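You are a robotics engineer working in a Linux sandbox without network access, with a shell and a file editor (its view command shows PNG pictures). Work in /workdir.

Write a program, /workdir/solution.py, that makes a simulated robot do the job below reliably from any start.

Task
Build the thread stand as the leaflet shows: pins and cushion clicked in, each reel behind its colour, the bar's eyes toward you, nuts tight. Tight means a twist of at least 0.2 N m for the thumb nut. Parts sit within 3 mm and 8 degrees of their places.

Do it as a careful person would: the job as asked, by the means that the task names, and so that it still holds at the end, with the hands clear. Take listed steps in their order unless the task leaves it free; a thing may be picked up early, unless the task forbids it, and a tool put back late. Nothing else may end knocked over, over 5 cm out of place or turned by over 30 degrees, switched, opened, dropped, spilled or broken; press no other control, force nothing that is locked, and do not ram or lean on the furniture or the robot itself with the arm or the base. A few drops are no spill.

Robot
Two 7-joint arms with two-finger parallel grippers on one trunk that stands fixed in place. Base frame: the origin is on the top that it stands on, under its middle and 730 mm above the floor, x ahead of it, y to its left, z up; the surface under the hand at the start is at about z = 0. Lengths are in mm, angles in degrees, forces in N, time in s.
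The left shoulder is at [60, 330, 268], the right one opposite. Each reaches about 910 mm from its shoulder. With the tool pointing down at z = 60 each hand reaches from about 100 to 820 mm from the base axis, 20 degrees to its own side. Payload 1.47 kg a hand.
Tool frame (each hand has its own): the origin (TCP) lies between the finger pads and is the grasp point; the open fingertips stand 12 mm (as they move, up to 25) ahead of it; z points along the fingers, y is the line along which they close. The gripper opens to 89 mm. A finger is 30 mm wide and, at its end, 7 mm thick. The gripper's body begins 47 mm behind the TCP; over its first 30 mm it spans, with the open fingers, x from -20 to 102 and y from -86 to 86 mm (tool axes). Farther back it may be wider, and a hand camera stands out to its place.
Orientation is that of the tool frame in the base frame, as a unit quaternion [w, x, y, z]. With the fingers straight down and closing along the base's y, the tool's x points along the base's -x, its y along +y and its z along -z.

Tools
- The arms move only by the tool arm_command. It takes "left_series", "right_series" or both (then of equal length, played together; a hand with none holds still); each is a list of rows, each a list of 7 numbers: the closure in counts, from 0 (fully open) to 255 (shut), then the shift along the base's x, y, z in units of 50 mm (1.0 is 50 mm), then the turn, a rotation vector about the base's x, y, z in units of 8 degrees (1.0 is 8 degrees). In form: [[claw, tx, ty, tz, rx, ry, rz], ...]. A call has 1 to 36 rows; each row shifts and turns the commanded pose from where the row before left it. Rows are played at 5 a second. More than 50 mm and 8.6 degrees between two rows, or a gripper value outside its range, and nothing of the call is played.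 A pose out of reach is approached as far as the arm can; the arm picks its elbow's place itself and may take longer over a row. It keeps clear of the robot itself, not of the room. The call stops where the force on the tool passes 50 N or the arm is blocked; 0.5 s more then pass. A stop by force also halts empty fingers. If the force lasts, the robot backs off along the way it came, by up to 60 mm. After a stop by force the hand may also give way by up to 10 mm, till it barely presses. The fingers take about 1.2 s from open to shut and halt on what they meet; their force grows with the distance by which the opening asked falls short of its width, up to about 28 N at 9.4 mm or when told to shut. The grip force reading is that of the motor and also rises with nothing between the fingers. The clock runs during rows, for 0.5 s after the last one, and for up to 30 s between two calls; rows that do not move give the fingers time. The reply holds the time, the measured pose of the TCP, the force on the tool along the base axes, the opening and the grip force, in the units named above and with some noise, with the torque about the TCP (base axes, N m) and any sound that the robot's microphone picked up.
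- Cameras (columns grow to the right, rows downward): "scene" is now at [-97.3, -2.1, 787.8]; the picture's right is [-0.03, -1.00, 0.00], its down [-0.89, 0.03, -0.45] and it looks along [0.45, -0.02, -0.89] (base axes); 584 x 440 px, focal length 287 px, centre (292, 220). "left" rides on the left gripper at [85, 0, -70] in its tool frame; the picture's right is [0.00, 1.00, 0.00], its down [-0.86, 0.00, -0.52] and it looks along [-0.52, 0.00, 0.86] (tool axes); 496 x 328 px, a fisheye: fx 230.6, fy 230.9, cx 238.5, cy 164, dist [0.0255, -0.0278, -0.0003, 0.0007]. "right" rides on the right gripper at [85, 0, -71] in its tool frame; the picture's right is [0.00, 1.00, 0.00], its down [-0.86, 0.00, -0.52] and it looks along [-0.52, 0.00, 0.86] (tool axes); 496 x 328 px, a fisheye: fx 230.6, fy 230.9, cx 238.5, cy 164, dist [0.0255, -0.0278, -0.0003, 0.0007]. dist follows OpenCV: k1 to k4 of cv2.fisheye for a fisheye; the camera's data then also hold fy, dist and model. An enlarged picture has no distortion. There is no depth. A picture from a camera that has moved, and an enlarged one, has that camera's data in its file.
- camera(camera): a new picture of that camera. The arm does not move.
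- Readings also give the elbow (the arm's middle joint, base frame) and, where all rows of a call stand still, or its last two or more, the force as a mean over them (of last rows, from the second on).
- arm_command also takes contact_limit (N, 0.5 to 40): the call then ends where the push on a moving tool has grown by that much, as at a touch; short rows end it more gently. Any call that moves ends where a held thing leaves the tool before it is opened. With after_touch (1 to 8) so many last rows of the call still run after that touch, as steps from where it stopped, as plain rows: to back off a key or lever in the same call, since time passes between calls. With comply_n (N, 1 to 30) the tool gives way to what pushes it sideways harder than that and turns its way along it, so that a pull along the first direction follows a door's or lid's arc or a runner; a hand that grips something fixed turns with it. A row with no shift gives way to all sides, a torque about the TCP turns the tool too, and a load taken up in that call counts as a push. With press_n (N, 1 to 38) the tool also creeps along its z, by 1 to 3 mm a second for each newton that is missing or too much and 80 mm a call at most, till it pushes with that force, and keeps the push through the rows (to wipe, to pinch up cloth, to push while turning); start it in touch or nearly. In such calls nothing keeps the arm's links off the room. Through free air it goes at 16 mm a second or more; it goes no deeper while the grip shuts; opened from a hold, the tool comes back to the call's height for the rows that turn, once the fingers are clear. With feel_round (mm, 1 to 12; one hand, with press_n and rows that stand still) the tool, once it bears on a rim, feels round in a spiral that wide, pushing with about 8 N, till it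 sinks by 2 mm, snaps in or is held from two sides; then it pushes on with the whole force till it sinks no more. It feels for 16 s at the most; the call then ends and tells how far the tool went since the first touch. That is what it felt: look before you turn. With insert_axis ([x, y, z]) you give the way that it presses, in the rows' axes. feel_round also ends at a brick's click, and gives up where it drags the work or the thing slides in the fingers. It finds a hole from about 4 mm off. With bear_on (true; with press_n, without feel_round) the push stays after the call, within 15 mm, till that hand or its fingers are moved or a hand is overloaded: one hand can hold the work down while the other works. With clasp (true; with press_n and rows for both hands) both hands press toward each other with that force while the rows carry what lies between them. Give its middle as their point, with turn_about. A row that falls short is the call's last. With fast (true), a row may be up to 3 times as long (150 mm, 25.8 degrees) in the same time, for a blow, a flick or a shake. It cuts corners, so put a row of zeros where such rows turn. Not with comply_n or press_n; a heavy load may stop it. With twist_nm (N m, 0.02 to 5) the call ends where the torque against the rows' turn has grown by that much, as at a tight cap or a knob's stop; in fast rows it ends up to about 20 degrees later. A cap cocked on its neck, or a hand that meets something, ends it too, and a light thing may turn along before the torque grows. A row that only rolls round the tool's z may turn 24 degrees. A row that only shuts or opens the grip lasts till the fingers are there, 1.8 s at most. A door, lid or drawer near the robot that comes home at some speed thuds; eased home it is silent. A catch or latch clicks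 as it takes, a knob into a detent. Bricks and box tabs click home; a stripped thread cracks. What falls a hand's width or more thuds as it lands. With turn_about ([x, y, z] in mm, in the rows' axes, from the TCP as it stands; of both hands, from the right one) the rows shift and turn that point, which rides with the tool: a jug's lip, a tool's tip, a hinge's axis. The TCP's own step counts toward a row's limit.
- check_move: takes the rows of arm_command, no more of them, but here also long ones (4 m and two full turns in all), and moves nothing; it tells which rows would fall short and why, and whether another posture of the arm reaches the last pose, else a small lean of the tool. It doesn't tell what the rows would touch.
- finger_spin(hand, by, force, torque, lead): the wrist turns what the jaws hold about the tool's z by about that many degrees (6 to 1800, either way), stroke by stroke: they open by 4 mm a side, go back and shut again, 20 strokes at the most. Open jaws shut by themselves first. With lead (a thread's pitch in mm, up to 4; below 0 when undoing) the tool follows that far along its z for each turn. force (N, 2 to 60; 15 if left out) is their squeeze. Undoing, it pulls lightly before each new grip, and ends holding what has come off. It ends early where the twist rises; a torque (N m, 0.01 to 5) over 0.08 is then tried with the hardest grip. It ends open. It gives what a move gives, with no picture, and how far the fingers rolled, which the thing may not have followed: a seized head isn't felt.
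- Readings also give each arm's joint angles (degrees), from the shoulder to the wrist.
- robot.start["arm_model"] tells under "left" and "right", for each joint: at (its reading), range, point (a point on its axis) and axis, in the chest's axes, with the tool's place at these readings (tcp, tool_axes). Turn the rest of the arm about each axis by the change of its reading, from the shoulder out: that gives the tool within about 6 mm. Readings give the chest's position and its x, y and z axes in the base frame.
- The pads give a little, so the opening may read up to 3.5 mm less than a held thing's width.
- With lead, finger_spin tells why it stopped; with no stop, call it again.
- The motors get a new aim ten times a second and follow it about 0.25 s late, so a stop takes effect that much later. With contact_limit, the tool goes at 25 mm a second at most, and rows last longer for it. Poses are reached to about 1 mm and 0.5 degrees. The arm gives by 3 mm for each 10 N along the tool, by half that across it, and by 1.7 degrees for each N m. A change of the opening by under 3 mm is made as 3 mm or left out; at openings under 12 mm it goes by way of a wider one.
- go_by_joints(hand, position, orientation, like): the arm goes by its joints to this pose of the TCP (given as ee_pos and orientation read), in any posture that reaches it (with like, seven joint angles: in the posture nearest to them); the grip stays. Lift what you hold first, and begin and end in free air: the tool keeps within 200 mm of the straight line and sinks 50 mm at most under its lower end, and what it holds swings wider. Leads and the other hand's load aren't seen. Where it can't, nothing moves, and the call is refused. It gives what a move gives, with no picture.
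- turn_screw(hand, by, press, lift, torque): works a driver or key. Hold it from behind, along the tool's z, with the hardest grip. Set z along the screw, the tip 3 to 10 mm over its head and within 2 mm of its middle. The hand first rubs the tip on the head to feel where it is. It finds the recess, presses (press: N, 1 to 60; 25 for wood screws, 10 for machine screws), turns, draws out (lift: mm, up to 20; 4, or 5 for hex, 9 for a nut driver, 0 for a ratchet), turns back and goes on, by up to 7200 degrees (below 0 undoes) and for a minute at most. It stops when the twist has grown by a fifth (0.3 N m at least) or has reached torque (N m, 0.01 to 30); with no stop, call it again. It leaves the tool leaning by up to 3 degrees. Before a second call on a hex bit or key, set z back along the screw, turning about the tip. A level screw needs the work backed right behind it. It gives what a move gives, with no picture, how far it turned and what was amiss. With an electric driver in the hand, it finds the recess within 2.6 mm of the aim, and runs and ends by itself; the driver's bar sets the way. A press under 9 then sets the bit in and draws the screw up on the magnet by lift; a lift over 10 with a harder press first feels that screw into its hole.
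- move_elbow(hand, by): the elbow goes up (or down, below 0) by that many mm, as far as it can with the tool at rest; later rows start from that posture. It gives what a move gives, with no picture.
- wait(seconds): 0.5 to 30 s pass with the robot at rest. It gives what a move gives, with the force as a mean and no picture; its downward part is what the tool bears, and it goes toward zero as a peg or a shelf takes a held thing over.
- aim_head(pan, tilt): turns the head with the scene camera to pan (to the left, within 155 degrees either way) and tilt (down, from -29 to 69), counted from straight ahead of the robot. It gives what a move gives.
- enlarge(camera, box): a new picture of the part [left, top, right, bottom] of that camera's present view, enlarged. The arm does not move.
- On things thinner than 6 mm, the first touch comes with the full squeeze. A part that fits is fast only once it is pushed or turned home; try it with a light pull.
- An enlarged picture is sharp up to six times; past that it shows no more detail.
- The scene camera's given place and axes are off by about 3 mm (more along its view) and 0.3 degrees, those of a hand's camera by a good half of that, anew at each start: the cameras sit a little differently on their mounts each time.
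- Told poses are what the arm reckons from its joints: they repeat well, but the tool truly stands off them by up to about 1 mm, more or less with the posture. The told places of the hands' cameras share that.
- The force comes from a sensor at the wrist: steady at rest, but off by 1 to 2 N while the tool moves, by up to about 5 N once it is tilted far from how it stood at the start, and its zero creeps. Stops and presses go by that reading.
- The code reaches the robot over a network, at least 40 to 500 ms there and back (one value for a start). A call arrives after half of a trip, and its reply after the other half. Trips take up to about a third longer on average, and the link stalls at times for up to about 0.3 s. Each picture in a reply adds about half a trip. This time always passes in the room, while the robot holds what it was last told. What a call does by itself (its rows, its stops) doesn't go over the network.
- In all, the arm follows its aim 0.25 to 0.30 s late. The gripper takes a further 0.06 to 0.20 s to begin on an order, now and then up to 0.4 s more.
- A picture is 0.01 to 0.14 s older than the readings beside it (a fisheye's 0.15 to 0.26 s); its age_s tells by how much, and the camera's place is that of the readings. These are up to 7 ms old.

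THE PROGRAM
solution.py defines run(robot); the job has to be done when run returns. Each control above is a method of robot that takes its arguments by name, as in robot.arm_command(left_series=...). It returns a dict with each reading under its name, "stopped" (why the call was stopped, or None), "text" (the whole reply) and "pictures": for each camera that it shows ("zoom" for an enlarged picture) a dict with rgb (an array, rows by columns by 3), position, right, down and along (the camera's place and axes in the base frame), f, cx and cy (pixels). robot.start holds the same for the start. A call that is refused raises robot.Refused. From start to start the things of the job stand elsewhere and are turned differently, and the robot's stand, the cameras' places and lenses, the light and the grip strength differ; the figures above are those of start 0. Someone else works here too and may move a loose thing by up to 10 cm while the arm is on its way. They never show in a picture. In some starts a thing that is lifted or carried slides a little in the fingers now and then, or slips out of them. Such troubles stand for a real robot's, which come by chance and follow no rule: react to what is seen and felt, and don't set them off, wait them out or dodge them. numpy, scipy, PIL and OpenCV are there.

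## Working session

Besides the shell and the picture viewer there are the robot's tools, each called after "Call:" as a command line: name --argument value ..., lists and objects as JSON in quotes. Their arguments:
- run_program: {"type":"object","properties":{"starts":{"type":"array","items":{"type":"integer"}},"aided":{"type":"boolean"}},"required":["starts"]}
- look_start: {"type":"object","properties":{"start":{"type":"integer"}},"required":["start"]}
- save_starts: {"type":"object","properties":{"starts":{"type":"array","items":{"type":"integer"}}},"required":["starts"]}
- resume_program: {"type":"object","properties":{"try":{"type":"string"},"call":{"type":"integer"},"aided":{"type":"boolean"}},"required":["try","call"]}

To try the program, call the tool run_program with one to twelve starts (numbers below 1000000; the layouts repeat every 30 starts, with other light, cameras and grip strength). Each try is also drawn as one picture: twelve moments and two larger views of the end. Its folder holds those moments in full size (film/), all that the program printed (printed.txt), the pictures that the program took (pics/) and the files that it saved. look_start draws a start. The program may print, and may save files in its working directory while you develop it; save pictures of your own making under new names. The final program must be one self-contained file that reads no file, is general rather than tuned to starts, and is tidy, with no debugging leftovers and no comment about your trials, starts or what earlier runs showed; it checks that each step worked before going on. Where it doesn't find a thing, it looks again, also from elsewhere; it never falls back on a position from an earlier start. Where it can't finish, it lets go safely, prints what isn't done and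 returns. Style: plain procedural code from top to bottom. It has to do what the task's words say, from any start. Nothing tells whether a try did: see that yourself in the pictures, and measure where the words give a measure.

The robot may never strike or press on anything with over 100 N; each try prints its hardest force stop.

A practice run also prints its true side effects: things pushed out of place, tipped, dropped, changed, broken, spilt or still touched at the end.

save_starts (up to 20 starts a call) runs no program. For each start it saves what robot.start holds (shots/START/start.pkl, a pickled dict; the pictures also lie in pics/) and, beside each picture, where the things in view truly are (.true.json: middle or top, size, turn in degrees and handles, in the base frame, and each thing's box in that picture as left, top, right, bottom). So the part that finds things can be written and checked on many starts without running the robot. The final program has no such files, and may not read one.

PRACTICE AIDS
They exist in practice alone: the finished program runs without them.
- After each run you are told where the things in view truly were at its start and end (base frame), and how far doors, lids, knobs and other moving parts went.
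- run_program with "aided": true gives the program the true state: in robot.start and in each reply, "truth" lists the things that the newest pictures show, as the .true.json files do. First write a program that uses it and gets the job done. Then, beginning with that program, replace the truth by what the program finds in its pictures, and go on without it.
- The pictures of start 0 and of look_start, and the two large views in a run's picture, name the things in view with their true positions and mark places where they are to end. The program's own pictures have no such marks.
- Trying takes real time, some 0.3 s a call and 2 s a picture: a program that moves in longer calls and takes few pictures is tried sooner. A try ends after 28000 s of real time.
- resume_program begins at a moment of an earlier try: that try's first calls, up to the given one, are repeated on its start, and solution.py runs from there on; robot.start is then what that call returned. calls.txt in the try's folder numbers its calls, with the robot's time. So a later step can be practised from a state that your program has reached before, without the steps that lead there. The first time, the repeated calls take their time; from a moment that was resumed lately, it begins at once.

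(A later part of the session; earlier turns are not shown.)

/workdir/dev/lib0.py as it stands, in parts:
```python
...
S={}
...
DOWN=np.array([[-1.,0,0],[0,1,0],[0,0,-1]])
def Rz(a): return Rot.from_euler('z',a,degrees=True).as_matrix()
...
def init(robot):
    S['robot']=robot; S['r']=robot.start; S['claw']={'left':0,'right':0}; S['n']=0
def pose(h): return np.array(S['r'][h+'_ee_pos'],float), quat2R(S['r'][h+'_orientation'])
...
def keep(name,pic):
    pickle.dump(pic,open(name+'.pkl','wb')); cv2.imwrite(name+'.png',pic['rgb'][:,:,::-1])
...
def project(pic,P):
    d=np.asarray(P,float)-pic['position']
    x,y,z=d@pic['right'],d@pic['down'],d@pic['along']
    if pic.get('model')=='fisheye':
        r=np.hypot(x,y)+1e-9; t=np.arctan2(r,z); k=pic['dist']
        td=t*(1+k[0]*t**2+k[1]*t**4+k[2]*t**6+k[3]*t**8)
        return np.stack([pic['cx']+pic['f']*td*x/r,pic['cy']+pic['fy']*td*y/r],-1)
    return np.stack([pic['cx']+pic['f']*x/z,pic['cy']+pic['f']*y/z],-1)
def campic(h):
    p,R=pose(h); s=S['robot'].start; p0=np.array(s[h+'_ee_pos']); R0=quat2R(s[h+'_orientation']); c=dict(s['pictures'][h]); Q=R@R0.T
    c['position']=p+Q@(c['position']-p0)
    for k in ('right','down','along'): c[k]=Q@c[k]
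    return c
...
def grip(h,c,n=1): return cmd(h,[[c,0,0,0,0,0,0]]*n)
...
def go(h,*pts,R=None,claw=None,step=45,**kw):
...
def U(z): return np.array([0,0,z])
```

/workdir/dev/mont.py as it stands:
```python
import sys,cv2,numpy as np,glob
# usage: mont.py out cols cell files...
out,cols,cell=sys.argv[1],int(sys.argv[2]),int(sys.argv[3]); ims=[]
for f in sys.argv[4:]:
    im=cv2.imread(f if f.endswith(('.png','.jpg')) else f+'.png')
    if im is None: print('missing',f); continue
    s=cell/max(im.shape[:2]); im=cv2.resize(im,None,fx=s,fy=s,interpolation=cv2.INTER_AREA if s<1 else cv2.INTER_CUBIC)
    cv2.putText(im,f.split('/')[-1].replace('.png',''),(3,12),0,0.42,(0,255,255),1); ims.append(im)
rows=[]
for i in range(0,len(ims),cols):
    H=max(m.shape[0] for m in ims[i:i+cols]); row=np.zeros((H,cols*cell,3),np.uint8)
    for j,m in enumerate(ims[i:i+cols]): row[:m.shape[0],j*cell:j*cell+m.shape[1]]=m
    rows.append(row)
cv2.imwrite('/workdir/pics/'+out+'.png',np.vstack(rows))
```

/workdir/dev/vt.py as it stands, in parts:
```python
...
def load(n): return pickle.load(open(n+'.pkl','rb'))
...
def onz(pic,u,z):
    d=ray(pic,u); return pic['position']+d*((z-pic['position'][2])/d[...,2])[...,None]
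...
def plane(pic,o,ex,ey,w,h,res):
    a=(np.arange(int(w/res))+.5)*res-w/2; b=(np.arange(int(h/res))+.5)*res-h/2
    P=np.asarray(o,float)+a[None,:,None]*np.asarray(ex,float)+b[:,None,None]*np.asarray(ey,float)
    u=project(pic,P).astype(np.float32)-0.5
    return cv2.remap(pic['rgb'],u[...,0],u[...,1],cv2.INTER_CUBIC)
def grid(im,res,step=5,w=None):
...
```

```bash
cd /workdir/runs/009_start16; cat printed.txt | head -42; python3 ../../dev/mont.py a 5 320 pa2 pb2 pc2 pd2 c0 c1 c2 c3 c4 ra0 rb0 rc0 rd0 rd2 end
```

```text
c r t 6.7 [ 299.6 -264.7   82.1] [-0.1  0.1 -0.1] F [-0.2, -0.1, -0.1] g 6.1  
e r t 11.3 [338.6 119.4  92.8] [ 0.1  0.  -8. ] F [0.2, -0.3, -0.1] g 6.1  
   resync [ 0.4  0.2 20.1]
f r t 12.8 [338.  119.3  90.1] [ 0.   0.1 -8. ] F [-0.3, -0.3, 0.5] g 6.1 stopped in row 3 (right hand): the force on the tool changed by as much as was asked; the commanded pose now lies on the row's line, as far along as the tool got ["stopped in row 3 (right hand): the force on the tool changed by as much as was asked; the commanded pose now lies on the row's line, as far along as the tool got"]
g r t 15.6 [340.9 119.6  69.5] [ 0.  -0.2 -8.1] F [-1.1, -5.7, 16.3] g 6.1  
   resync [ 0.2  0.3 -4. ]
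pull r t 16.8 [341.1 119.9  69.5] [ 0.  -0.2 -8.1] F [-0.2, -0.3, 0.8] g 6.1 stopped in row 2 (right hand): the force on the tool changed by as much as was asked; the commanded pose now lies on the row's line, as far along as the tool got ["stopped in row 2 (right hand): the force on the tool changed by as much as was asked; the commanded pose now lies on the row's line, as far along as the tool got"]
h r t 18.1 [341.1 119.8  69.5] [ 0.  -0.2 -8.1] F [-0.2, 0.1, 0.0] g 18.9  
c r t 24.8 [ 299.  -310.7   82.6] [ 0.1 -0.1 -0.1] F [-0.2, 0.0, 0.0] g 6.1  
e r t 29.5 [331.3  75.2  92. ] [-0.1  0.  -8.3] F [-0.3, 0.2, -0.5] g 6.1  
   resync [-0.1 -1.  19.6]
f r t 31.1 [331.4  74.5  89.6] [-0.1  0.  -8.3] F [-0.5, -0.2, 0.1] g 6.1 stopped in row 4 (right hand): the force on the tool changed by as much as was asked; the commanded pose now lies on the row's line, as far along as the tool got ["stopped in row 4 (right hand): the force on the tool changed by as much as was asked; the commanded pose now lies on the row's line, as far along as the tool got"]
g r t 37.6 [332.1  73.9  44. ] [-0.8 -0.3 -8.5] F [-0.4, 0.0, 0.6] g 6.1 stopped in row 3 (right hand): it sank and bears again, or is held from two sides; the commanded pose is now the measured one ['the right tool went since the first touch: [0.3, -1.1, -45.8]', 'heard: snap', 'stopped in row 3 (right hand): it sank and bears again, or is held from two sides; the commanded pose is now the measured one']
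   resync [ 0.  0. -4.]
pull r t 39.0 [332.1  73.9  44. ] [-0.8 -0.3 -8.5] F [-0.2, -0.1, -0.3] g 6.1 stopped in row 3 (right hand): the force on the tool changed by as much as was asked; the commanded pose now lies on the row's line, as far along as the tool got ["stopped in row 3 (right hand): the force on the tool changed by as much as was asked; the commanded pose now lies on the row's line, as far along as the tool got"]
h r t 40.2 [332.1  73.9  43.9] [-0.8 -0.3 -8.5] F [-0.1, 0.1, -0.2] g 18.9  
c r t 47.0 [ 335.7 -265.    82.8] [-0.2  0.   0. ] F [0.1, 0.0, -0.1] g 6.1  
e r t 51.9 [327.8  31.2  92.6] [ 0.   0.  -7.9] F [0.0, -0.2, -0.7] g 6.1  
   resync [ 0.5 -1.  20.3]
f r t 53.3 [327.4  31.   90.3] [-0.1  0.1 -7.9] F [0.0, -0.2, 0.1] g 6.1 stopped in row 3 (right hand): the force on the tool changed by as much as was asked; the commanded pose now lies on the row's line, as far along as the tool got ["stopped in row 3 (right hand): the force on the tool changed by as much as was asked; the commanded pose now lies on the row's line, as far along as the tool got"]
g r t 70.7 [329.7  32.4  86.8] [-0.1 -0.2 -9.1] F [-0.2, -1.5, 5.2] g 6.1  ['the right tool went since the first touch: [2.0, 0.8, -3.8]']
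   resync [-1.1 -1.  -3.9]
pull r t 72.2 [328.6  31.4  86.9] [-0.1 -0.1 -8.9] F [-0.1, -0.1, -0.2] g 6.1 stopped in row 4 (right hand): the force on the tool changed by as much as was asked; the commanded pose now lies on the row's line, as far along as the tool got ["stopped in row 4 (right hand): the force on the tool changed by as much as was asked; the commanded pose now lies on the row's line, as far along as the tool got"]
h r t 74.3 [327.7  32.8  86.9] [-0.1 -0.1 -8.9] F [-0.1, 0.1, -0.3] g 18.9  
[([380.0, 125.0, 21.0], -96.0, 93), ([331.0, 74.0, 42.0], -3.0, 1), ([279.0, 38.0, 16.0], 137.0, 112), ([335.0, -310.0, 45.0], 0.0, 0), ([370.0, -265.0, 45.0], 0.0, 0), ([370.0, -310.0, 45.0], 0.0, 0)]
   resync [-0.5  1.2 10.3]
touch r t 81.2 [360.   -4.1  40.3] [-0.1 -0.1 -8.9] F [0.1, 0.0, 0.2] g 0.0 stopped in row 7 (right hand): the force on the tool changed by as much as was asked; the commanded pose now lies on the row's line, as far along as the tool got ["stopped in row 7 (right hand): the force on the tool changed by as much as was asked; the commanded pose now lies on the row's line, as far along as the tool got"]
cush r t 89.0 [ 419.6 -288.3   47.9] [0.1 0.2 0.2] F [0.1, -0.2, 0.0] g 40.0  
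   resync [ 0.6  0.6 25.8]
f r t 97.6 [401.9  41.1  60.8] [ 0.2  0.3 -7.7] F [-1.2, -2.3, 1.5] g 40.0 stopped in row 2 (right hand): the force on the tool changed by as much as was asked; the commanded pose now lies on the row's line, as far along as the tool got ["stopped in row 2 (right hand): the force on the tool changed by as much as was asked; the commanded pose now lies on the row's line, as far along as the tool got"]
g r t 101.6 [400.9  39.4  40.6] [ 0.8  0.9 -5.4] F [0.3, -0.6, 0.7] g 40.0 stopped in row 3 (right hand): it sank and bears again, or is held from two sides; the commanded pose is now the measured one ['the right tool went since the first touch: [-1.3, -2.4, -19.4]', 'heard: snap', 'stopped in row 3 (right hand): it sank and bears again, or is held from two sides; the commanded pose is now the measured one']
[([399.0, 41.0, 27.0], -6.0, 0)]
c l t 113.3 [374.4 224.   64. ] [ 0.3  0.2 10.2] F [0.1, -0.4, 0.3] g 28.5  
e l t 116.8 [337.1 120.3 140.7] [ 0.2  0.  -7.9] F [0.3, -0.2, 0.0] g 28.5  
   resync [-0.3  0.6 17.2]
f l t 120.4 [337.3 119.7  82.2] [ 0.2  0.1 -7.9] F [-0.5, -0.7, 0.7] g 26.9 stopped in row 14 (left hand): the force on the tool changed by as much as was asked; the commanded pose now lies on the row's line, as far along as the tool got ["stopped in row 14 (left hand): the force on the tool changed by as much as was asked; the commanded pose now lies on the row's line, as far along as the tool got"]
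h l t 121.6 [337.3 119.7  82.2] [ 0.1  0.  -7.9] F [-0.3, -0.3, 0.3] g 37.1  
c l t 128.0 [315.2 286.3  64.8] [ 0.  -0.2  9.8] F [-0.1, -0.2, 0.3] g 28.5  
e l t 133.5 [331.4  75.1 140.5] [-0.1  0.  -7.8] F [0.3, 0.0, -0.2] g 28.5  
   resync [ 0.9 -1.2 12.2]
f l t 137.2 [332.4  74.3  77.2] [-0.1  0.  -7.8] F [0.0, -0.2, 0.5] g 28.0 stopped in row 15 (left hand): the force on the tool changed by as much as was asked; the commanded pose now lies on the row's line, as far along as the tool got ["stopped in row 15 (left hand): the force on the tool changed by as much as was asked; the commanded pose now lies on the row's line, as far along as the tool got"]
h l t 138.7 [331.4  75.4  77.3] [-0.1  0.  -7.8] F [-0.3, -0.1, 0.2] g 37.1  
```

View /workdir/pics/a.png

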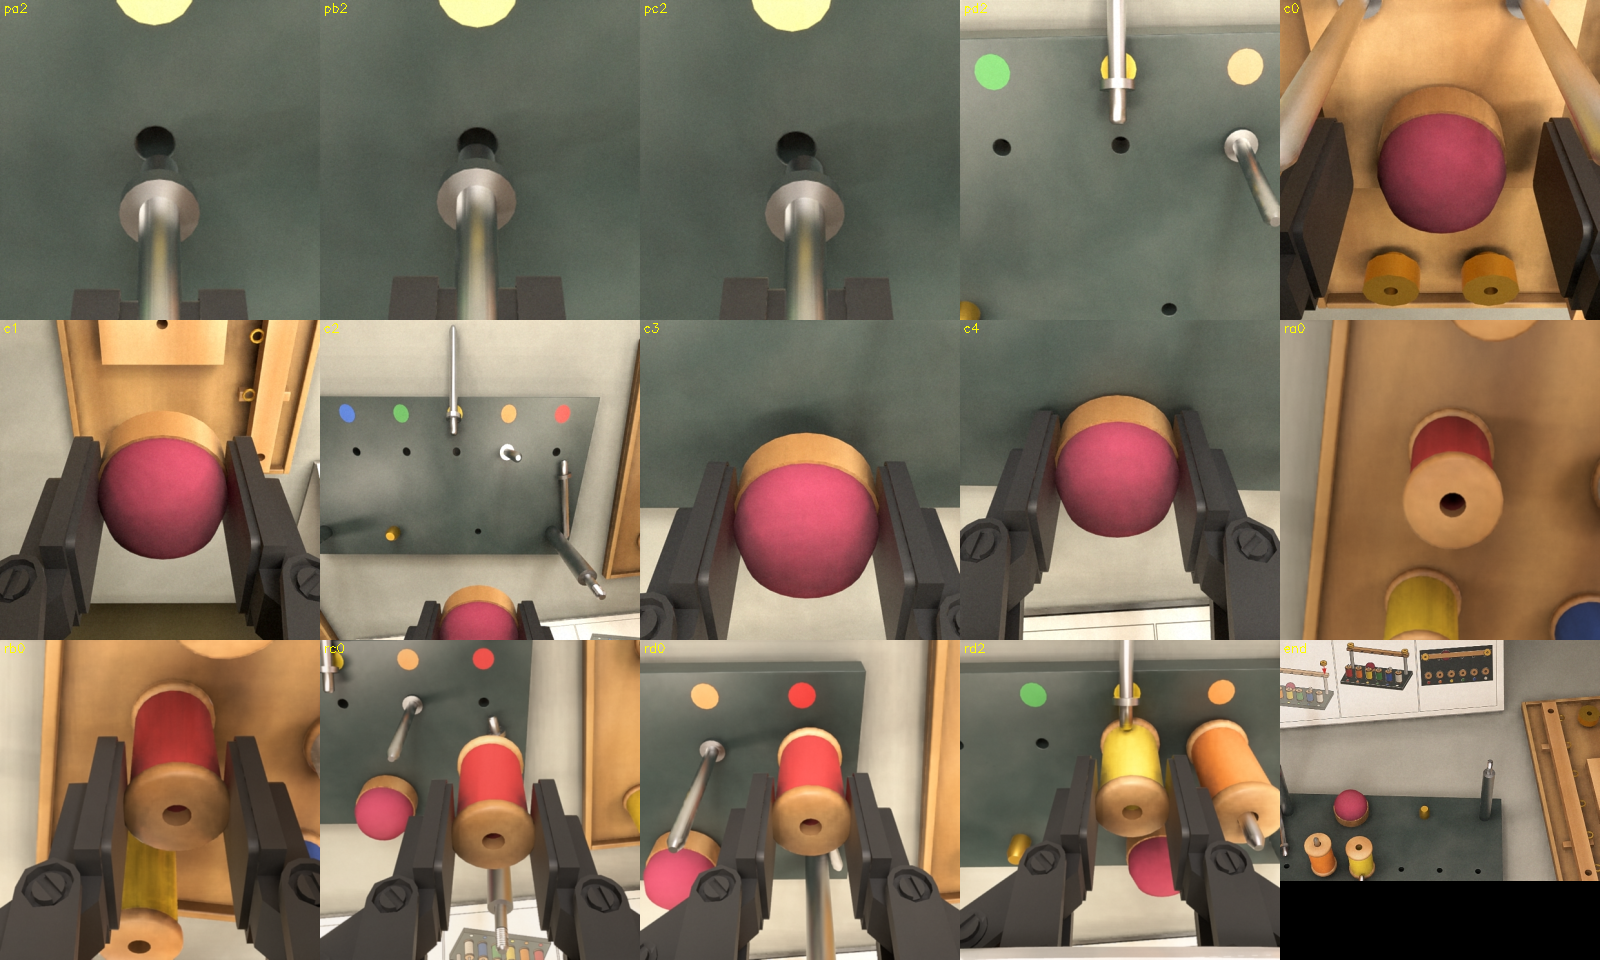

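```bash
cd /workdir; cat > dev/m2.py <<'EOF'
import sys; sys.path.insert(0,'/workdir/dev')
from vt import *
from scipy.spatial.transform import Rotation as Rot
import os; os.chdir('/workdir/runs/005_start0')
ex=np.array([np.cos(np.radians(82)),np.sin(np.radians(82)),0]); ey=np.array([-ex[1],ex[0],0])
model=[(x,-30) for x in range(-110,111,44)]+[(x,-57) for x in range(-110,111,44)]+[(-41,43)]
O=[]
for n in ['b0','b1','b2','b3','r3','r5']:
    pic=load(n); im=pic['rgb'].astype(float)
    g=im.max(2); bg=cv2.medianBlur(g.astype(np.uint8),61 if n[0]=='b' else 31).astype(float)
    for kind,m in (('hole',g<bg*0.6),('dot',g>bg*1.5)):
        N,lab,st,c=cv2.connectedComponentsWithStats(m.astype(np.uint8))
        for i in range(1,N):
            if 15<st[i,4]<1500 and st[i,0]>0 and st[i,1]>0 and st[i,0]+st[i,2]<g.shape[1] and st[i,1]+st[i,3]<g.shape[0]:
                P=onz(pic,c[i]+.5,12); q=P-[254,7,0]; q=np.array([q@ex,q@ey])
                d=np.linalg.norm(np.array(model)-q,axis=1)
                if d.min()<4: O.append((pic,c[i]+.5,d.argmin(),n))
def corr(pic,c):
    A=np.array([pic['right'],pic['down'],pic['along']]).T; p=dict(pic)
    p['position']=pic['position']+A@c[:3]; B=A@Rot.from_rotvec(np.radians(c[3:6])).as_matrix()
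    p['right'],p['down'],p['along']=B.T; return p
def res(v):
    a=np.radians(v[2]); e1=np.array([np.cos(a),np.sin(a),0]); e2=np.array([-e1[1],e1[0],0]); out=[]
    pitch,dy,cx,cy,z=v[9:14]
    M=[(k*pitch,-30) for k in np.arange(6)-2.5]+[(k*pitch,dy) for k in np.arange(6)-2.5]+[(cx,cy)]
    for pic,u,k,n in O:
        P=np.array([v[0],v[1],15])+M[k][0]*e1+M[k][1]*e2
        out+=list((onz(corr(pic,v[3:9]),u,15)-P)[:2])
    return np.r_[out,v[3:6]*.02,v[6:9]*.2,v[13]-15]
r=least_squares(res,np.r_[254,7,82,np.zeros(6),44,-57,-41,43,15]); print(r.x, np.std(r.fun))
for n in ['b0','b1','b2','b3','r3','r5']: print(n,np.array([r.fun[2*i:2*i+2] for i,o in enumerate(O) if o[3]==n]).mean(0))
v=r.x; a=np.radians(v[2]); e1=np.array([np.cos(a),np.sin(a),0]); e2=np.array([-e1[1],e1[0],0]); C=np.array([v[0],v[1],0]); Z=np.array([0,0,1.])
cl=lambda n:corr(load(n),v[3:9])
def side(n,P,w,h,res=.1):
    p=cl(n); d=P-p['position']; d[2]=0; d/=np.linalg.norm(d); return grid(plane(p,P,np.cross(d,Z),-Z,w,h,res),res,2)
def top(n,P,w,res=.1): return grid(plane(cl(n),P,e1,-e2,w,w,res),res,2)
B=lambda x,y,z:C+x*e1+y*e2+z*Z
ims=[top('post0',B(-118,42,127),36),top('post0',B(-118,42,103),36),top('post1',B(118,42,127),36),top('peg0',B(46,42,15),36),top('peg0',B(46,42,29),36),top('b0',B(118,42,15),36),
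 top('nut0',np.array([410,-265,16.]),36),top('nut1',np.array([410,-265,16.]),36),side('post1',B(118,42,113),36,36),top('thim0',np.array([316,-376,22.]),36),side('thim0',np.array([316,-376,11.]),36,36),top('bar0',np.array([423,-215,26.]),36)]
cv2.imwrite('/workdir/pics/a.png',np.vstack([np.hstack(ims[i:i+4]) for i in (0,4,8)]))
pickle.dump(v,open('/workdir/dev/cal0.pkl','wb'))
EOF
python3 dev/m2.py
```

```text
[253.6    7.02  82.41  -0.67   0.33   5.59   0.12   0.15  -0.05  42.81 -57.01 -39.86  41.57  15.  ] 0.15729473018526552
b0 [0.17 0.13]
b1 [0.15 0.05]
b2 [-0.03  0.12]
b3 [-0.05  0.12]
r3 [-0.21 -0.11]
r5 [ 0.06 -0.16]
```

View /workdir/pics/a.png

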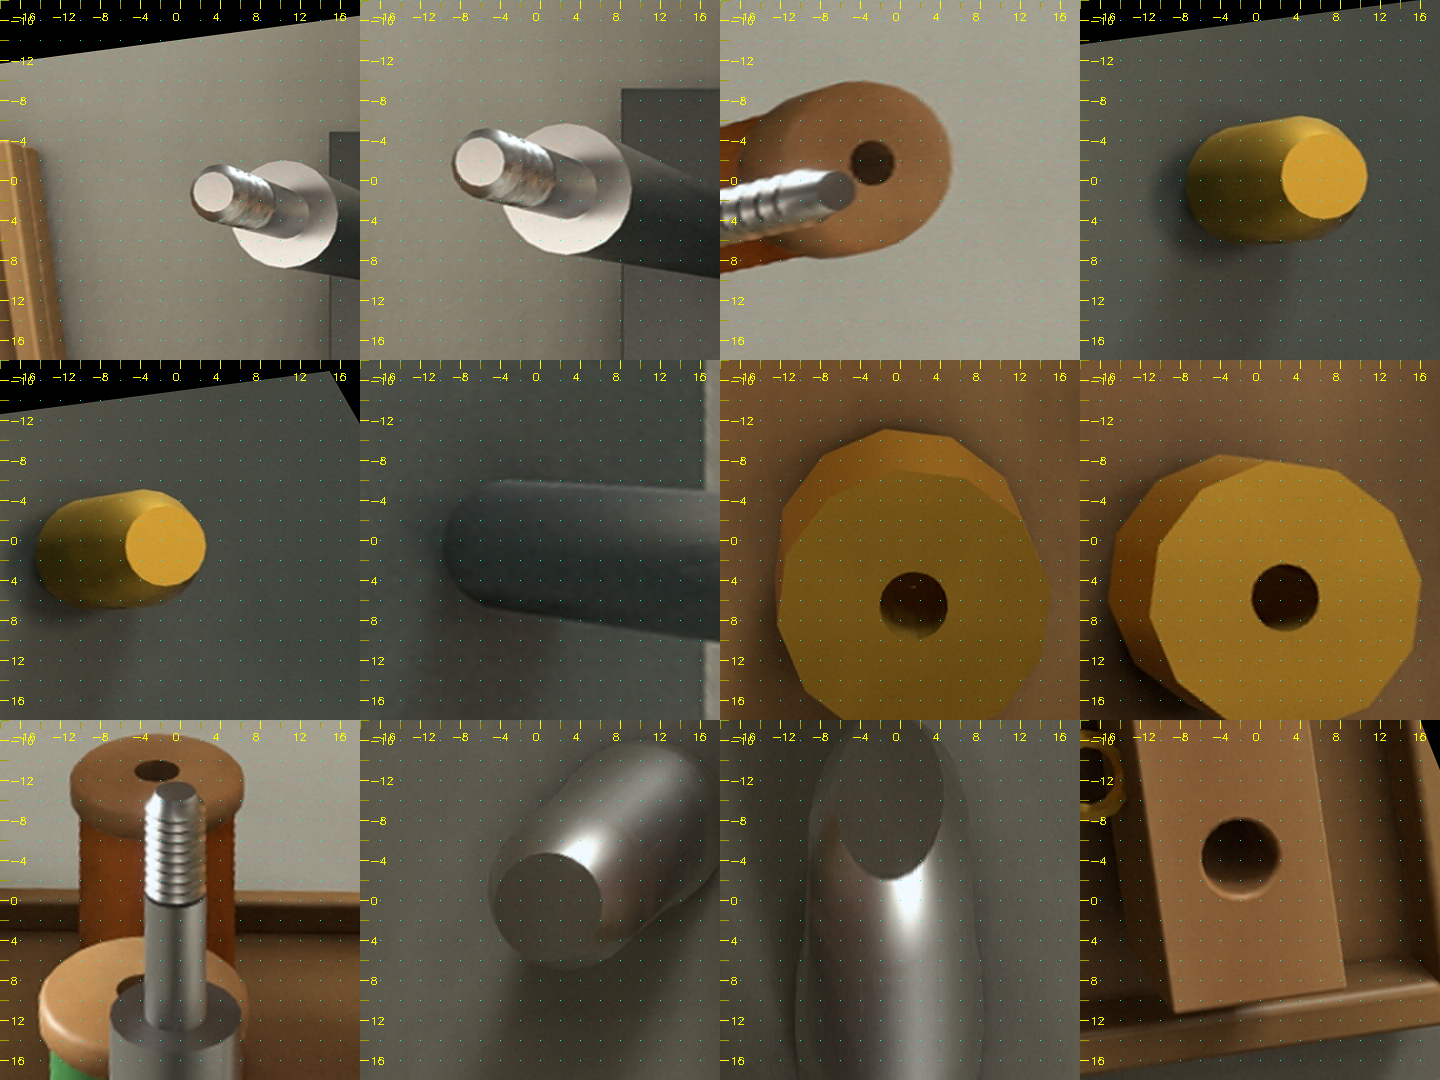

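```bash
cd /workdir; cat >> dev/lib0.py <<'EOF'
def zoom_at(h,P,rad,name):
    c=campic(h); u=project(c,P); w=c['f']*rad/np.linalg.norm(np.array(P)-c['position'])
    u=np.clip(u,[20,20],[476,308])
    r=S['robot'].enlarge(camera=h,box=[int(round(v)) for v in [max(0,u[0]-w),max(0,u[1]-w),min(496,u[0]+w),min(328,u[1]+w)]])
    pic=r['pictures']['zoom']; pic['tcp']=pose(h); keep(name,pic); return r
def things():
    T=S['robot'].start['truth']; d={}
    for t in T: d.setdefault(t['name'],[]).append(t)
    return d
def show(tag,h,r=None):
    r=r or S['r']
    p,R=pose(h)
    ex=[l for l in r['text'].split('\n') if not l.startswith(('left_','right_','time_s','chest','head','left joints allow','right joints allow','stopped'))]
    print(tag,h[0],'t',r['time_s'],p,Rot.from_matrix(R@DOWN.T).as_rotvec(degrees=True).round(1),'F',r[h+'_contact_force'],'g',r[h+'_finger_gap'],(r['stopped'] or '').split(';')[0].replace('stopped in','').replace('the force on the tool changed by as much as was asked','touch'),ex or '')
EOF
cat > dev/e7.py <<'EOF'
def run(robot):
    init(robot); T=things(); b=T['thread stand base'][0]
    pickle.dump(T,open('truth.pkl','wb'))
    a=np.radians(b['yaw']); ex=np.array([np.cos(a),np.sin(a),0]); ey=np.array([-ex[1],ex[0],0]); C=np.array(b['centre'][:2]+[0.])
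    B=lambda x,y,z=0:C+x*ex+y*ey+U(z)
    go('left',[350,330,300],R=Rz(45)@DOWN); go('right',[350,-330,300],R=Rz(-45)@DOWN)
    for h,s in (('right',-1),('left',1)):
        for i,(x,y,z,yaw) in enumerate([(0,-20,300,0),(0,-20,175,0),(60,-30,175,20),(-60,-30,175,20),(0,-20,175,90),(0,-20,175,150),(0,-20,260,150),(0,-20,175,45),(0,-30,70,0),(60,-30,80,0)]):
            if i==8: go(h,B(x,y,175),R=Rz(s*yaw)@DOWN)
            go(h,B(x,y,z),R=Rz(s*yaw)@DOWN,claw=0 if i<8 else 100)
            c=campic(h); u=project(c,B(0,-20,15))
            zoom_at(h,B(0,-20,15) if i<8 else B(x,-40,15),150 if i<8 else 70,f'{h[0]}{i}')
            if i in (2,3): zoom_at(h,B(115*np.sign(x),42,110),30,f'{h[0]}post{i}')
            if i in (1,4): zoom_at(h,B(45,42,22),25,f'{h[0]}peg{i}')
        go(h,B(x,y,200)); grip(h,255); p,R=pose(h); zoom_at(h,p+R@[15,0,15],25,h[0]+'fing')
        go(h,[350,330*s,300],R=Rz(45*s)@DOWN,claw=0)
EOF
cat dev/lib0.py dev/e7.py > solution.py
```

```text
(no output)
```

Call:
run_program --starts '[16,5,18]' --aided true

```text
start 16: the program ran to its end; ended at 65 s after 60 calls; force stops 0; side effects: none; picture: runs/010_start16/film.png
truly, at the start (base frame, mm): thread stand base middle [352.0, 6.0, 64.0], turned -98.0 degrees; cotton reel middle [375.0, 223.0, 30.0], turned 0.0 degrees; cotton reel middle [315.0, 287.0, 30.0], turned 0.0 degrees; cotton reel middle [435.0, 223.0, 30.0], turned 0.0 degrees; cotton reel middle [315.0, 223.0, 30.0], turned 0.0 degrees; cotton reel middle [435.0, 287.0, 30.0], turned 0.0 degrees; cotton reel middle [375.0, 287.0, 30.0], turned 0.0 degrees; thimble middle [392.0, -391.0, 11.0], turned 108.0 degrees; guide bar middle [405.0, -220.0, 20.0], turned 0.0 degrees; reel pin middle [300.0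, -265.0, 45.0], turned 0.0 degrees; reel pin middle [300.0, -310.0, 45.0], turned 0.0 degrees; reel pin middle [335.0, -265.0, 45.0], turned 0.0 degrees; reel pin middle [335.0, -310.0, 45.0], turned 0.0 degrees; reel pin middle [370.0, -265.0, 45.0], turned 0.0 degrees; reel pin middle [370.0, -310.0, 45.0], turned 0.0 degrees; pin cushion middle [419.0, -288.0, 30.0], turned 0.0 degrees
truly, at the end (base frame, mm): thread stand base middle [352.0, 6.0, 64.0], turned -98.0 degrees; cotton reel middle [375.0, 223.0, 30.0], turned 0.0 degrees; cotton reel middle [315.0, 287.0, 30.0], turned 0.0 degrees; cotton reel middle [435.0, 223.0, 30.0], turned 0.0 degrees; cotton reel middle [315.0, 223.0, 30.0], turned 0.0 degrees; cotton reel middle [435.0, 287.0, 30.0], turned 0.0 degrees; cotton reel middle [375.0, 287.0, 30.0], turned 0.0 degrees; thimble middle [392.0, -391.0, 11.0], turned 108.0 degrees; guide bar middle [405.0, -220.0, 20.0], turned 0.0 degrees; reel pin middle [300.0, -265.0, 45.0], turned 0.0 degrees; reel pin middle [300.0, -310.0, 45.0], turned 0.0 degrees; reel pin middle [335.0, -265.0, 45.0], turned 0.0 degrees; reel pin middle [335.0, -310.0, 45.0], turned 0.0 degrees; reel pin middle [370.0, -265.0, 45.0], turned 0.0 degrees; reel pin middle [370.0, -310.0, 45.0], turned 0.0 degrees; pin cushion middle [419.0, -288.0, 30.0], turned 0.0 degrees

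start 5: the program ran to its end; ended at 68 s after 60 calls; force stops 0; side effects: none; picture: runs/010_start5/film.png
truly, at the start (base frame, mm): thread stand base middle [362.0, -4.0, 64.0], turned -103.0 degrees; cotton reel middle [375.0, 223.0, 30.0], turned 0.0 degrees; cotton reel middle [315.0, 287.0, 30.0], turned 0.0 degrees; cotton reel middle [435.0, 223.0, 30.0], turned 0.0 degrees; cotton reel middle [315.0, 223.0, 30.0], turned 0.0 degrees; cotton reel middle [435.0, 287.0, 30.0], turned 0.0 degrees; cotton reel middle [375.0, 287.0, 30.0], turned 0.0 degrees; thimble middle [328.0, -397.0, 11.0], turned 3.0 degrees; guide bar middle [405.0, -220.0, 20.0], turned 0.0 degrees; reel pin middle [300.0, -265.0, 45.0], turned 0.0 degrees; reel pin middle [300.0, -310.0, 45.0], turned 0.0 degrees; reel pin middle [335.0, -265.0, 45.0], turned 0.0 degrees; reel pin middle [335.0, -310.0, 45.0], turned 0.0 degrees; reel pin middle [370.0, -265.0, 45.0], turned 0.0 degrees; reel pin middle [370.0, -310.0, 45.0], turned 0.0 degrees; pin cushion middle [419.0, -288.0, 30.0], turned 0.0 degrees
truly, at the end (base frame, mm): thread stand base middle [362.0, -4.0, 64.0], turned -103.0 degrees; cotton reel middle [375.0, 223.0, 30.0], turned 0.0 degrees; cotton reel middle [315.0, 287.0, 30.0], turned 0.0 degrees; cotton reel middle [435.0, 223.0, 30.0], turned 0.0 degrees; cotton reel middle [315.0, 223.0, 30.0], turned 0.0 degrees; cotton reel middle [435.0, 287.0, 30.0], turned 0.0 degrees; cotton reel middle [375.0, 287.0, 30.0], turned 0.0 degrees; thimble middle [328.0, -397.0, 11.0], turned 3.0 degrees; guide bar middle [405.0, -220.0, 20.0], turned 0.0 degrees; reel pin middle [300.0, -265.0, 45.0], turned 0.0 degrees; reel pin middle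 [300.0, -310.0, 45.0], turned 0.0 degrees; reel pin middle [335.0, -265.0, 45.0], turned 0.0 degrees; reel pin middle [335.0, -310.0, 45.0], turned 0.0 degrees; reel pin middle [370.0, -265.0, 45.0], turned 0.0 degrees; reel pin middle [370.0, -310.0, 45.0], turned 0.0 degrees; pin cushion middle [419.0, -288.0, 30.0], turned 0.0 degrees
   resync [ 0.5 -2.2 -0.3]
   resync [-0.1  2.1  0.2]

start 18: the program ran to its end; ended at 65 s after 60 calls; force stops 0; side effects: none; picture: runs/010_start18/film.png
truly, at the start (base frame, mm): thread stand base middle [417.0, -3.0, 64.0], turned -102.0 degrees; cotton reel middle [375.0, 223.0, 30.0], turned 0.0 degrees; cotton reel middle [315.0, 287.0, 30.0], turned 0.0 degrees; cotton reel middle [435.0, 223.0, 30.0], turned 0.0 degrees; cotton reel middle [315.0, 223.0, 30.0], turned 0.0 degrees; cotton reel middle [435.0, 287.0, 30.0], turned 0.0 degrees; cotton reel middle [375.0, 287.0, 30.0], turned 0.0 degrees; thimble middle [415.0, -368.0, 11.0], turned 135.0 degrees; guide bar middle [405.0, -220.0, 20.0], turned 0.0 degrees; reel pin middle [300.0, -265.0, 45.0], turned 0.0 degrees; reel pin middle [300.0, -310.0, 45.0], turned 0.0 degrees; reel pin middle [335.0, -265.0, 45.0], turned 0.0 degrees; reel pin middle [335.0, -310.0, 45.0], turned 0.0 degrees; reel pin middle [370.0, -265.0, 45.0], turned 0.0 degrees; reel pin middle [370.0, -310.0, 45.0], turned 0.0 degrees; pin cushion middle [419.0, -288.0, 30.0], turned 0.0 degrees
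truly, at the end (base frame, mm): thread stand base middle [417.0, -3.0, 64.0], turned -102.0 degrees; cotton reel middle [375.0, 223.0, 30.0], turned 0.0 degrees; cotton reel middle [315.0, 287.0, 30.0], turned 0.0 degrees; cotton reel middle [435.0, 223.0, 30.0], turned 0.0 degrees; cotton reel middle [315.0, 223.0, 30.0], turned 0.0 degrees; cotton reel middle [435.0, 287.0, 30.0], turned 0.0 degrees; cotton reel middle [375.0, 287.0, 30.0], turned 0.0 degrees; thimble middle [415.0, -368.0, 11.0], turned 135.0 degrees; guide bar middle [405.0, -220.0, 20.0], turned 0.0 degrees; reel pin middle [300.0, -265.0, 45.0], turned 0.0 degrees; reel pin middle [300.0, -310.0, 45.0], turned 0.0 degrees; reel pin middle [335.0, -265.0, 45.0], turned 0.0 degrees; reel pin middle [335.0, -310.0, 45.0], turned 0.0 degrees; reel pin middle [370.0, -265.0, 45.0], turned 0.0 degrees; reel pin middle [370.0, -310.0, 45.0], turned 0.0 degrees; pin cushion middle [419.0, -288.0, 30.0], turned 0.0 degrees
   resync [-0.1  0.3  1.7]
   resync [ 0.9 -0.4 -1.7]
```

```bash
cd /workdir; cat >> dev/vt.py <<'EOF'
from scipy.spatial.transform import Rotation as Rot
def corr(pic,c):
    A=np.array([pic['right'],pic['down'],pic['along']]).T; p=dict(pic)
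    p['position']=pic['position']+A@c[:3]; B=A@Rot.from_rotvec(np.radians(c[3:6])).as_matrix()
    p['right'],p['down'],p['along']=B.T
    if len(c)>6: p['f']=pic['f']*(1+c[6]/100)
    return p
EOF
cat > dev/m3.py <<'EOF'
import sys; sys.path.insert(0,'/workdir/dev')
from vt import *
import os
from scipy import ndimage as ndi
CAL={}
for run in ['010_start16','010_start5','010_start18']:
  os.chdir('/workdir/runs/'+run); b=pickle.load(open('truth.pkl','rb'))['thread stand base'][0]
  a=np.radians(b['yaw']); ex=np.array([np.cos(a),np.sin(a),0]); ey=np.array([-ex[1],ex[0],0]); C=np.array(b['centre'][:2]+[15.])
  model=[(x*43,-30) for x in np.arange(6)-2.5]+[(x*43,-57) for x in np.arange(6)-2.5]+[(-40,42)]
  for h in 'rl':
    O=[]
    for i in range(10):
        pic=load(h+str(i))
        for k,(x,y) in enumerate(model):
            P=C+x*ex+y*ey; u=project(pic,P+np.array([[9,9,0],[-9,9,0],[9,-9,0],[-9,-9,0]]))
            if u.min()<0 or u.max()>496: continue
            w=22 if 6<=k<12 else 16
            im=plane(pic,P,[1,0,0],[0,1,0],w,w,.1).astype(float); bg=np.median(np.r_[im[0],im[-1],im[:,0],im[:,-1]],0)
            d=np.linalg.norm(im-bg,axis=2); top=np.percentile(d,90 if w==22 else 95); m=d>top*.5
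            lab,N=ndi.label(m)
            if N==0: continue
            j=np.argmax(np.bincount(lab.ravel())[1:])+1; m=ndi.binary_fill_holes(lab==j); r=np.sqrt(m.sum()/np.pi)*.1
            if not (5.6<r<7 if w==22 else 2.7<r<3.8): continue
            cy,cx=ndi.center_of_mass(m); Q=P+[(cx+.5)*.1-w/2,(cy+.5)*.1-w/2,0]
            O.append((pic,project(pic,Q),k,i,r))
    for freef in (0,1):
        def res(v):
            a=np.radians(v[2]); e1=np.array([np.cos(a),np.sin(a),0]); e2=np.array([-e1[1],e1[0],0]); out=[]
            pitch,dy,cx,cy=v[10:14]
            M=[(k*pitch,-30) for k in np.arange(6)-2.5]+[(k*pitch,dy) for k in np.arange(6)-2.5]+[(cx,cy)]
            for pic,u,k,n,_ in O:
                P=np.array([v[0],v[1],15])+M[k][0]*e1+M[k][1]*e2
                out+=list((onz(corr(pic,v[3:10]),u,15)-P)[:2])
            return np.r_[out,v[3:6]*.02,v[6:9]*.2,v[9]*(0.001 if freef else 100)]
        r=least_squares(res,np.r_[C[:2],b['yaw'],np.zeros(7),43,-57,-40,42]); print(run,h,len(O),r.x, np.std(r.fun).round(2))
        if not freef: CAL[run,h]=r.x; rr=r
    print('   ',[np.array([rr.fun[2*i:2*i+2] for i,o in enumerate(O) if o[3]==n]).mean(0).round(1).tolist() for n in range(10) if any(o[3]==n for o in O)], np.median([o[4] for o in O if o[2]<6]).round(2), np.median([o[4] for o in O if 6<=o[2]<12]).round(2))
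pickle.dump(CAL,open('/workdir/dev/cal.pkl','wb'))
EOF
python3 dev/m3.py
```

```text
010_start16 r 117 [352.92   6.04 -97.83  -0.01  -3.03   3.37   0.23   0.04   0.03   0.    43.16 -57.01 -40.17  42.2 ] 0.34
010_start16 r 117 [352.94   6.05 -97.82   0.02  -2.92   2.94   0.26   0.04   0.03   0.24  43.15 -57.   -40.13  42.15] 0.34
    [[0.0, 0.3], [-0.3, 0.5], [-0.1, -0.4], [0.1, -0.4], [0.1, -0.1], [0.1, -0.4], [-0.1, 0.6], [0.4, 0.1], [-0.3, -0.7], [-0.0, 0.4]] 3.14 6.22
010_start16 l 119 [353.2    6.38 -97.95  -2.22   1.63  -3.89   0.13  -0.31   0.18  -0.    43.09 -56.95 -40.46  41.89] 0.38
010_start16 l 119 [353.18   6.43 -97.96  -2.13   1.38  -2.78   0.06  -0.33   0.19  -0.57  43.13 -56.97 -40.48  42.  ] 0.38
    [[0.1, 0.2], [0.2, -0.1], [-0.1, -0.3], [-0.2, -0.1], [-0.2, -0.1], [-0.1, -0.1], [0.3, 0.3], [0.0, 0.4], [0.3, -0.3], [-0.4, 0.0]] 2.96 6.05
010_start5 r 120 [ 362.34   -2.9  -102.99    1.19   -3.13    0.73   -0.16    0.08   -0.15    0.     43.11  -56.94  -40.08   42.16] 0.18
010_start5 r 120 [ 362.35   -2.89 -102.99    1.21   -3.04    0.39   -0.14    0.08   -0.15    0.19   43.09  -56.94  -40.05   42.12] 0.18
    [[-0.3, 0.0], [0.2, 0.1], [0.0, -0.1], [0.1, -0.2], [0.1, 0.0], [0.1, 0.3], [-0.2, -0.2], [0.0, 0.0], [-0.1, -0.1], [0.0, -0.1]] 3.03 6.18
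010_start5 l 120 [ 362.35   -2.27 -103.12    0.58    1.28   -2.62    0.24   -0.05   -0.35   -0.     42.92  -56.82  -39.8    41.74] 0.22
010_start5 l 120 [ 362.34   -2.25 -103.13    0.63    1.18   -2.14    0.22   -0.06   -0.35   -0.25   42.94  -56.83  -39.8    41.79] 0.22
    [[0.2, 0.3], [-0.2, -0.1], [0.1, 0.0], [0.0, -0.1], [-0.2, 0.1], [-0.1, -0.1], [0.1, 0.2], [-0.1, -0.4], [0.3, -0.0], [-0.2, 0.1]] 3.08 5.99
010_start18 r 120 [ 417.17   -3.74 -102.03   -0.32   -0.73   -0.97   -0.08    0.01    0.34    0.     43.15  -56.99  -40.16   42.08] 0.25
010_start18 r 120 [ 417.18   -3.74 -102.03   -0.32   -0.7    -1.1    -0.07    0.01    0.34    0.07   43.15  -56.99  -40.14   42.06] 0.25
    [[-0.0, 0.0], [0.0, 0.1], [-0.3, 0.2], [-0.0, -0.2], [0.3, -0.2], [0.0, -0.0], [-0.2, 0.2], [0.1, 0.3], [-0.1, -0.0], [0.4, -0.6]] 2.99 6.13
010_start18 l 120 [ 416.7    -3.97 -101.96   -1.78   -0.98   -0.78   -0.32    0.33    0.06   -0.     43.26  -57.1   -40.25   42.38] 0.32
010_start18 l 120 [ 416.69   -3.94 -101.96   -1.71   -1.12   -0.11   -0.36    0.32    0.06   -0.36   43.28  -57.12  -40.26   42.46] 0.32
    [[0.0, -0.1], [-0.3, -0.3], [0.2, 0.2], [0.3, 0.3], [-0.0, -0.1], [0.3, 0.3], [-0.2, -0.1], [-0.4, -0.2], [0.1, 0.7], [0.2, -0.7]] 2.95 6.2
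```

```bash
cd /workdir; cat > dev/m4.py <<'EOF'
import sys; sys.path.insert(0,'/workdir/dev')
from vt import *
CAL=pickle.load(open('/workdir/dev/cal.pkl','rb')); Z=np.array([0,0,1.])
def cl(n,h,run='010_start16'): return corr(load('/workdir/runs/'+n),CAL[run,h][3:9])
v=CAL['010_start16','r']; a=np.radians(v[2]); e1=np.array([np.cos(a),np.sin(a),0]); e2=np.array([-e1[1],e1[0],0]); C=np.array([v[0],v[1],0])
B=lambda x,y,z:C+x*e1+y*e2+z*Z
def side(p,P,w,res):
    P=np.array(P,float); d=P-p['position']; d[2]=0; d/=np.linalg.norm(d); return grid(plane(p,P,np.cross(d,Z),-Z,w,w,res),res,2 if w<50 else 5)
def top(p,P,w,res): return grid(plane(p,np.array(P,float),e1,-e2,w,w,res),res,2 if w<50 else 5)
R='010_start16/'
ims=[top(cl(R+'rpost2','r'),B(115,42,127),20,.05),top(cl(R+'rpost2','r'),B(115,42,103),20,.05),top(cl(R+'rpost3','r'),B(-115,42,127),20,.05),top(cl(R+'rpost3','r'),B(-115,42,103),20,.05),
 top(cl(R+'rpeg1','r'),B(45,42,29),20,.05),top(cl(R+'rpeg4','r'),B(45,42,29),20,.05),top(cl(R+'rpeg1','r'),B(45,42,15),20,.05),side(cl('009_start16/c0','r'),[419,-288,30],60,.15),
 side(cl('009_start16/ra0','l'),[375,223,30],60,.15),top(cl('009_start16/ra0','l'),[375,223,54],40,.1),top(cl('009_start16/pd2','r'),B(-21.5,-52,20),30,.075),cv2.resize(load('/workdir/runs/'+R+'rfing')['rgb'][:,:,::-1],(400,400))]
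ims=[cv2.resize(i,(400,400)) for i in ims]
cv2.imwrite('/workdir/pics/a.png',np.vstack([np.hstack(ims[i:i+4]) for i in (0,4,8)]))
EOF
python3 dev/m4.py
```

```text
(no output)
```

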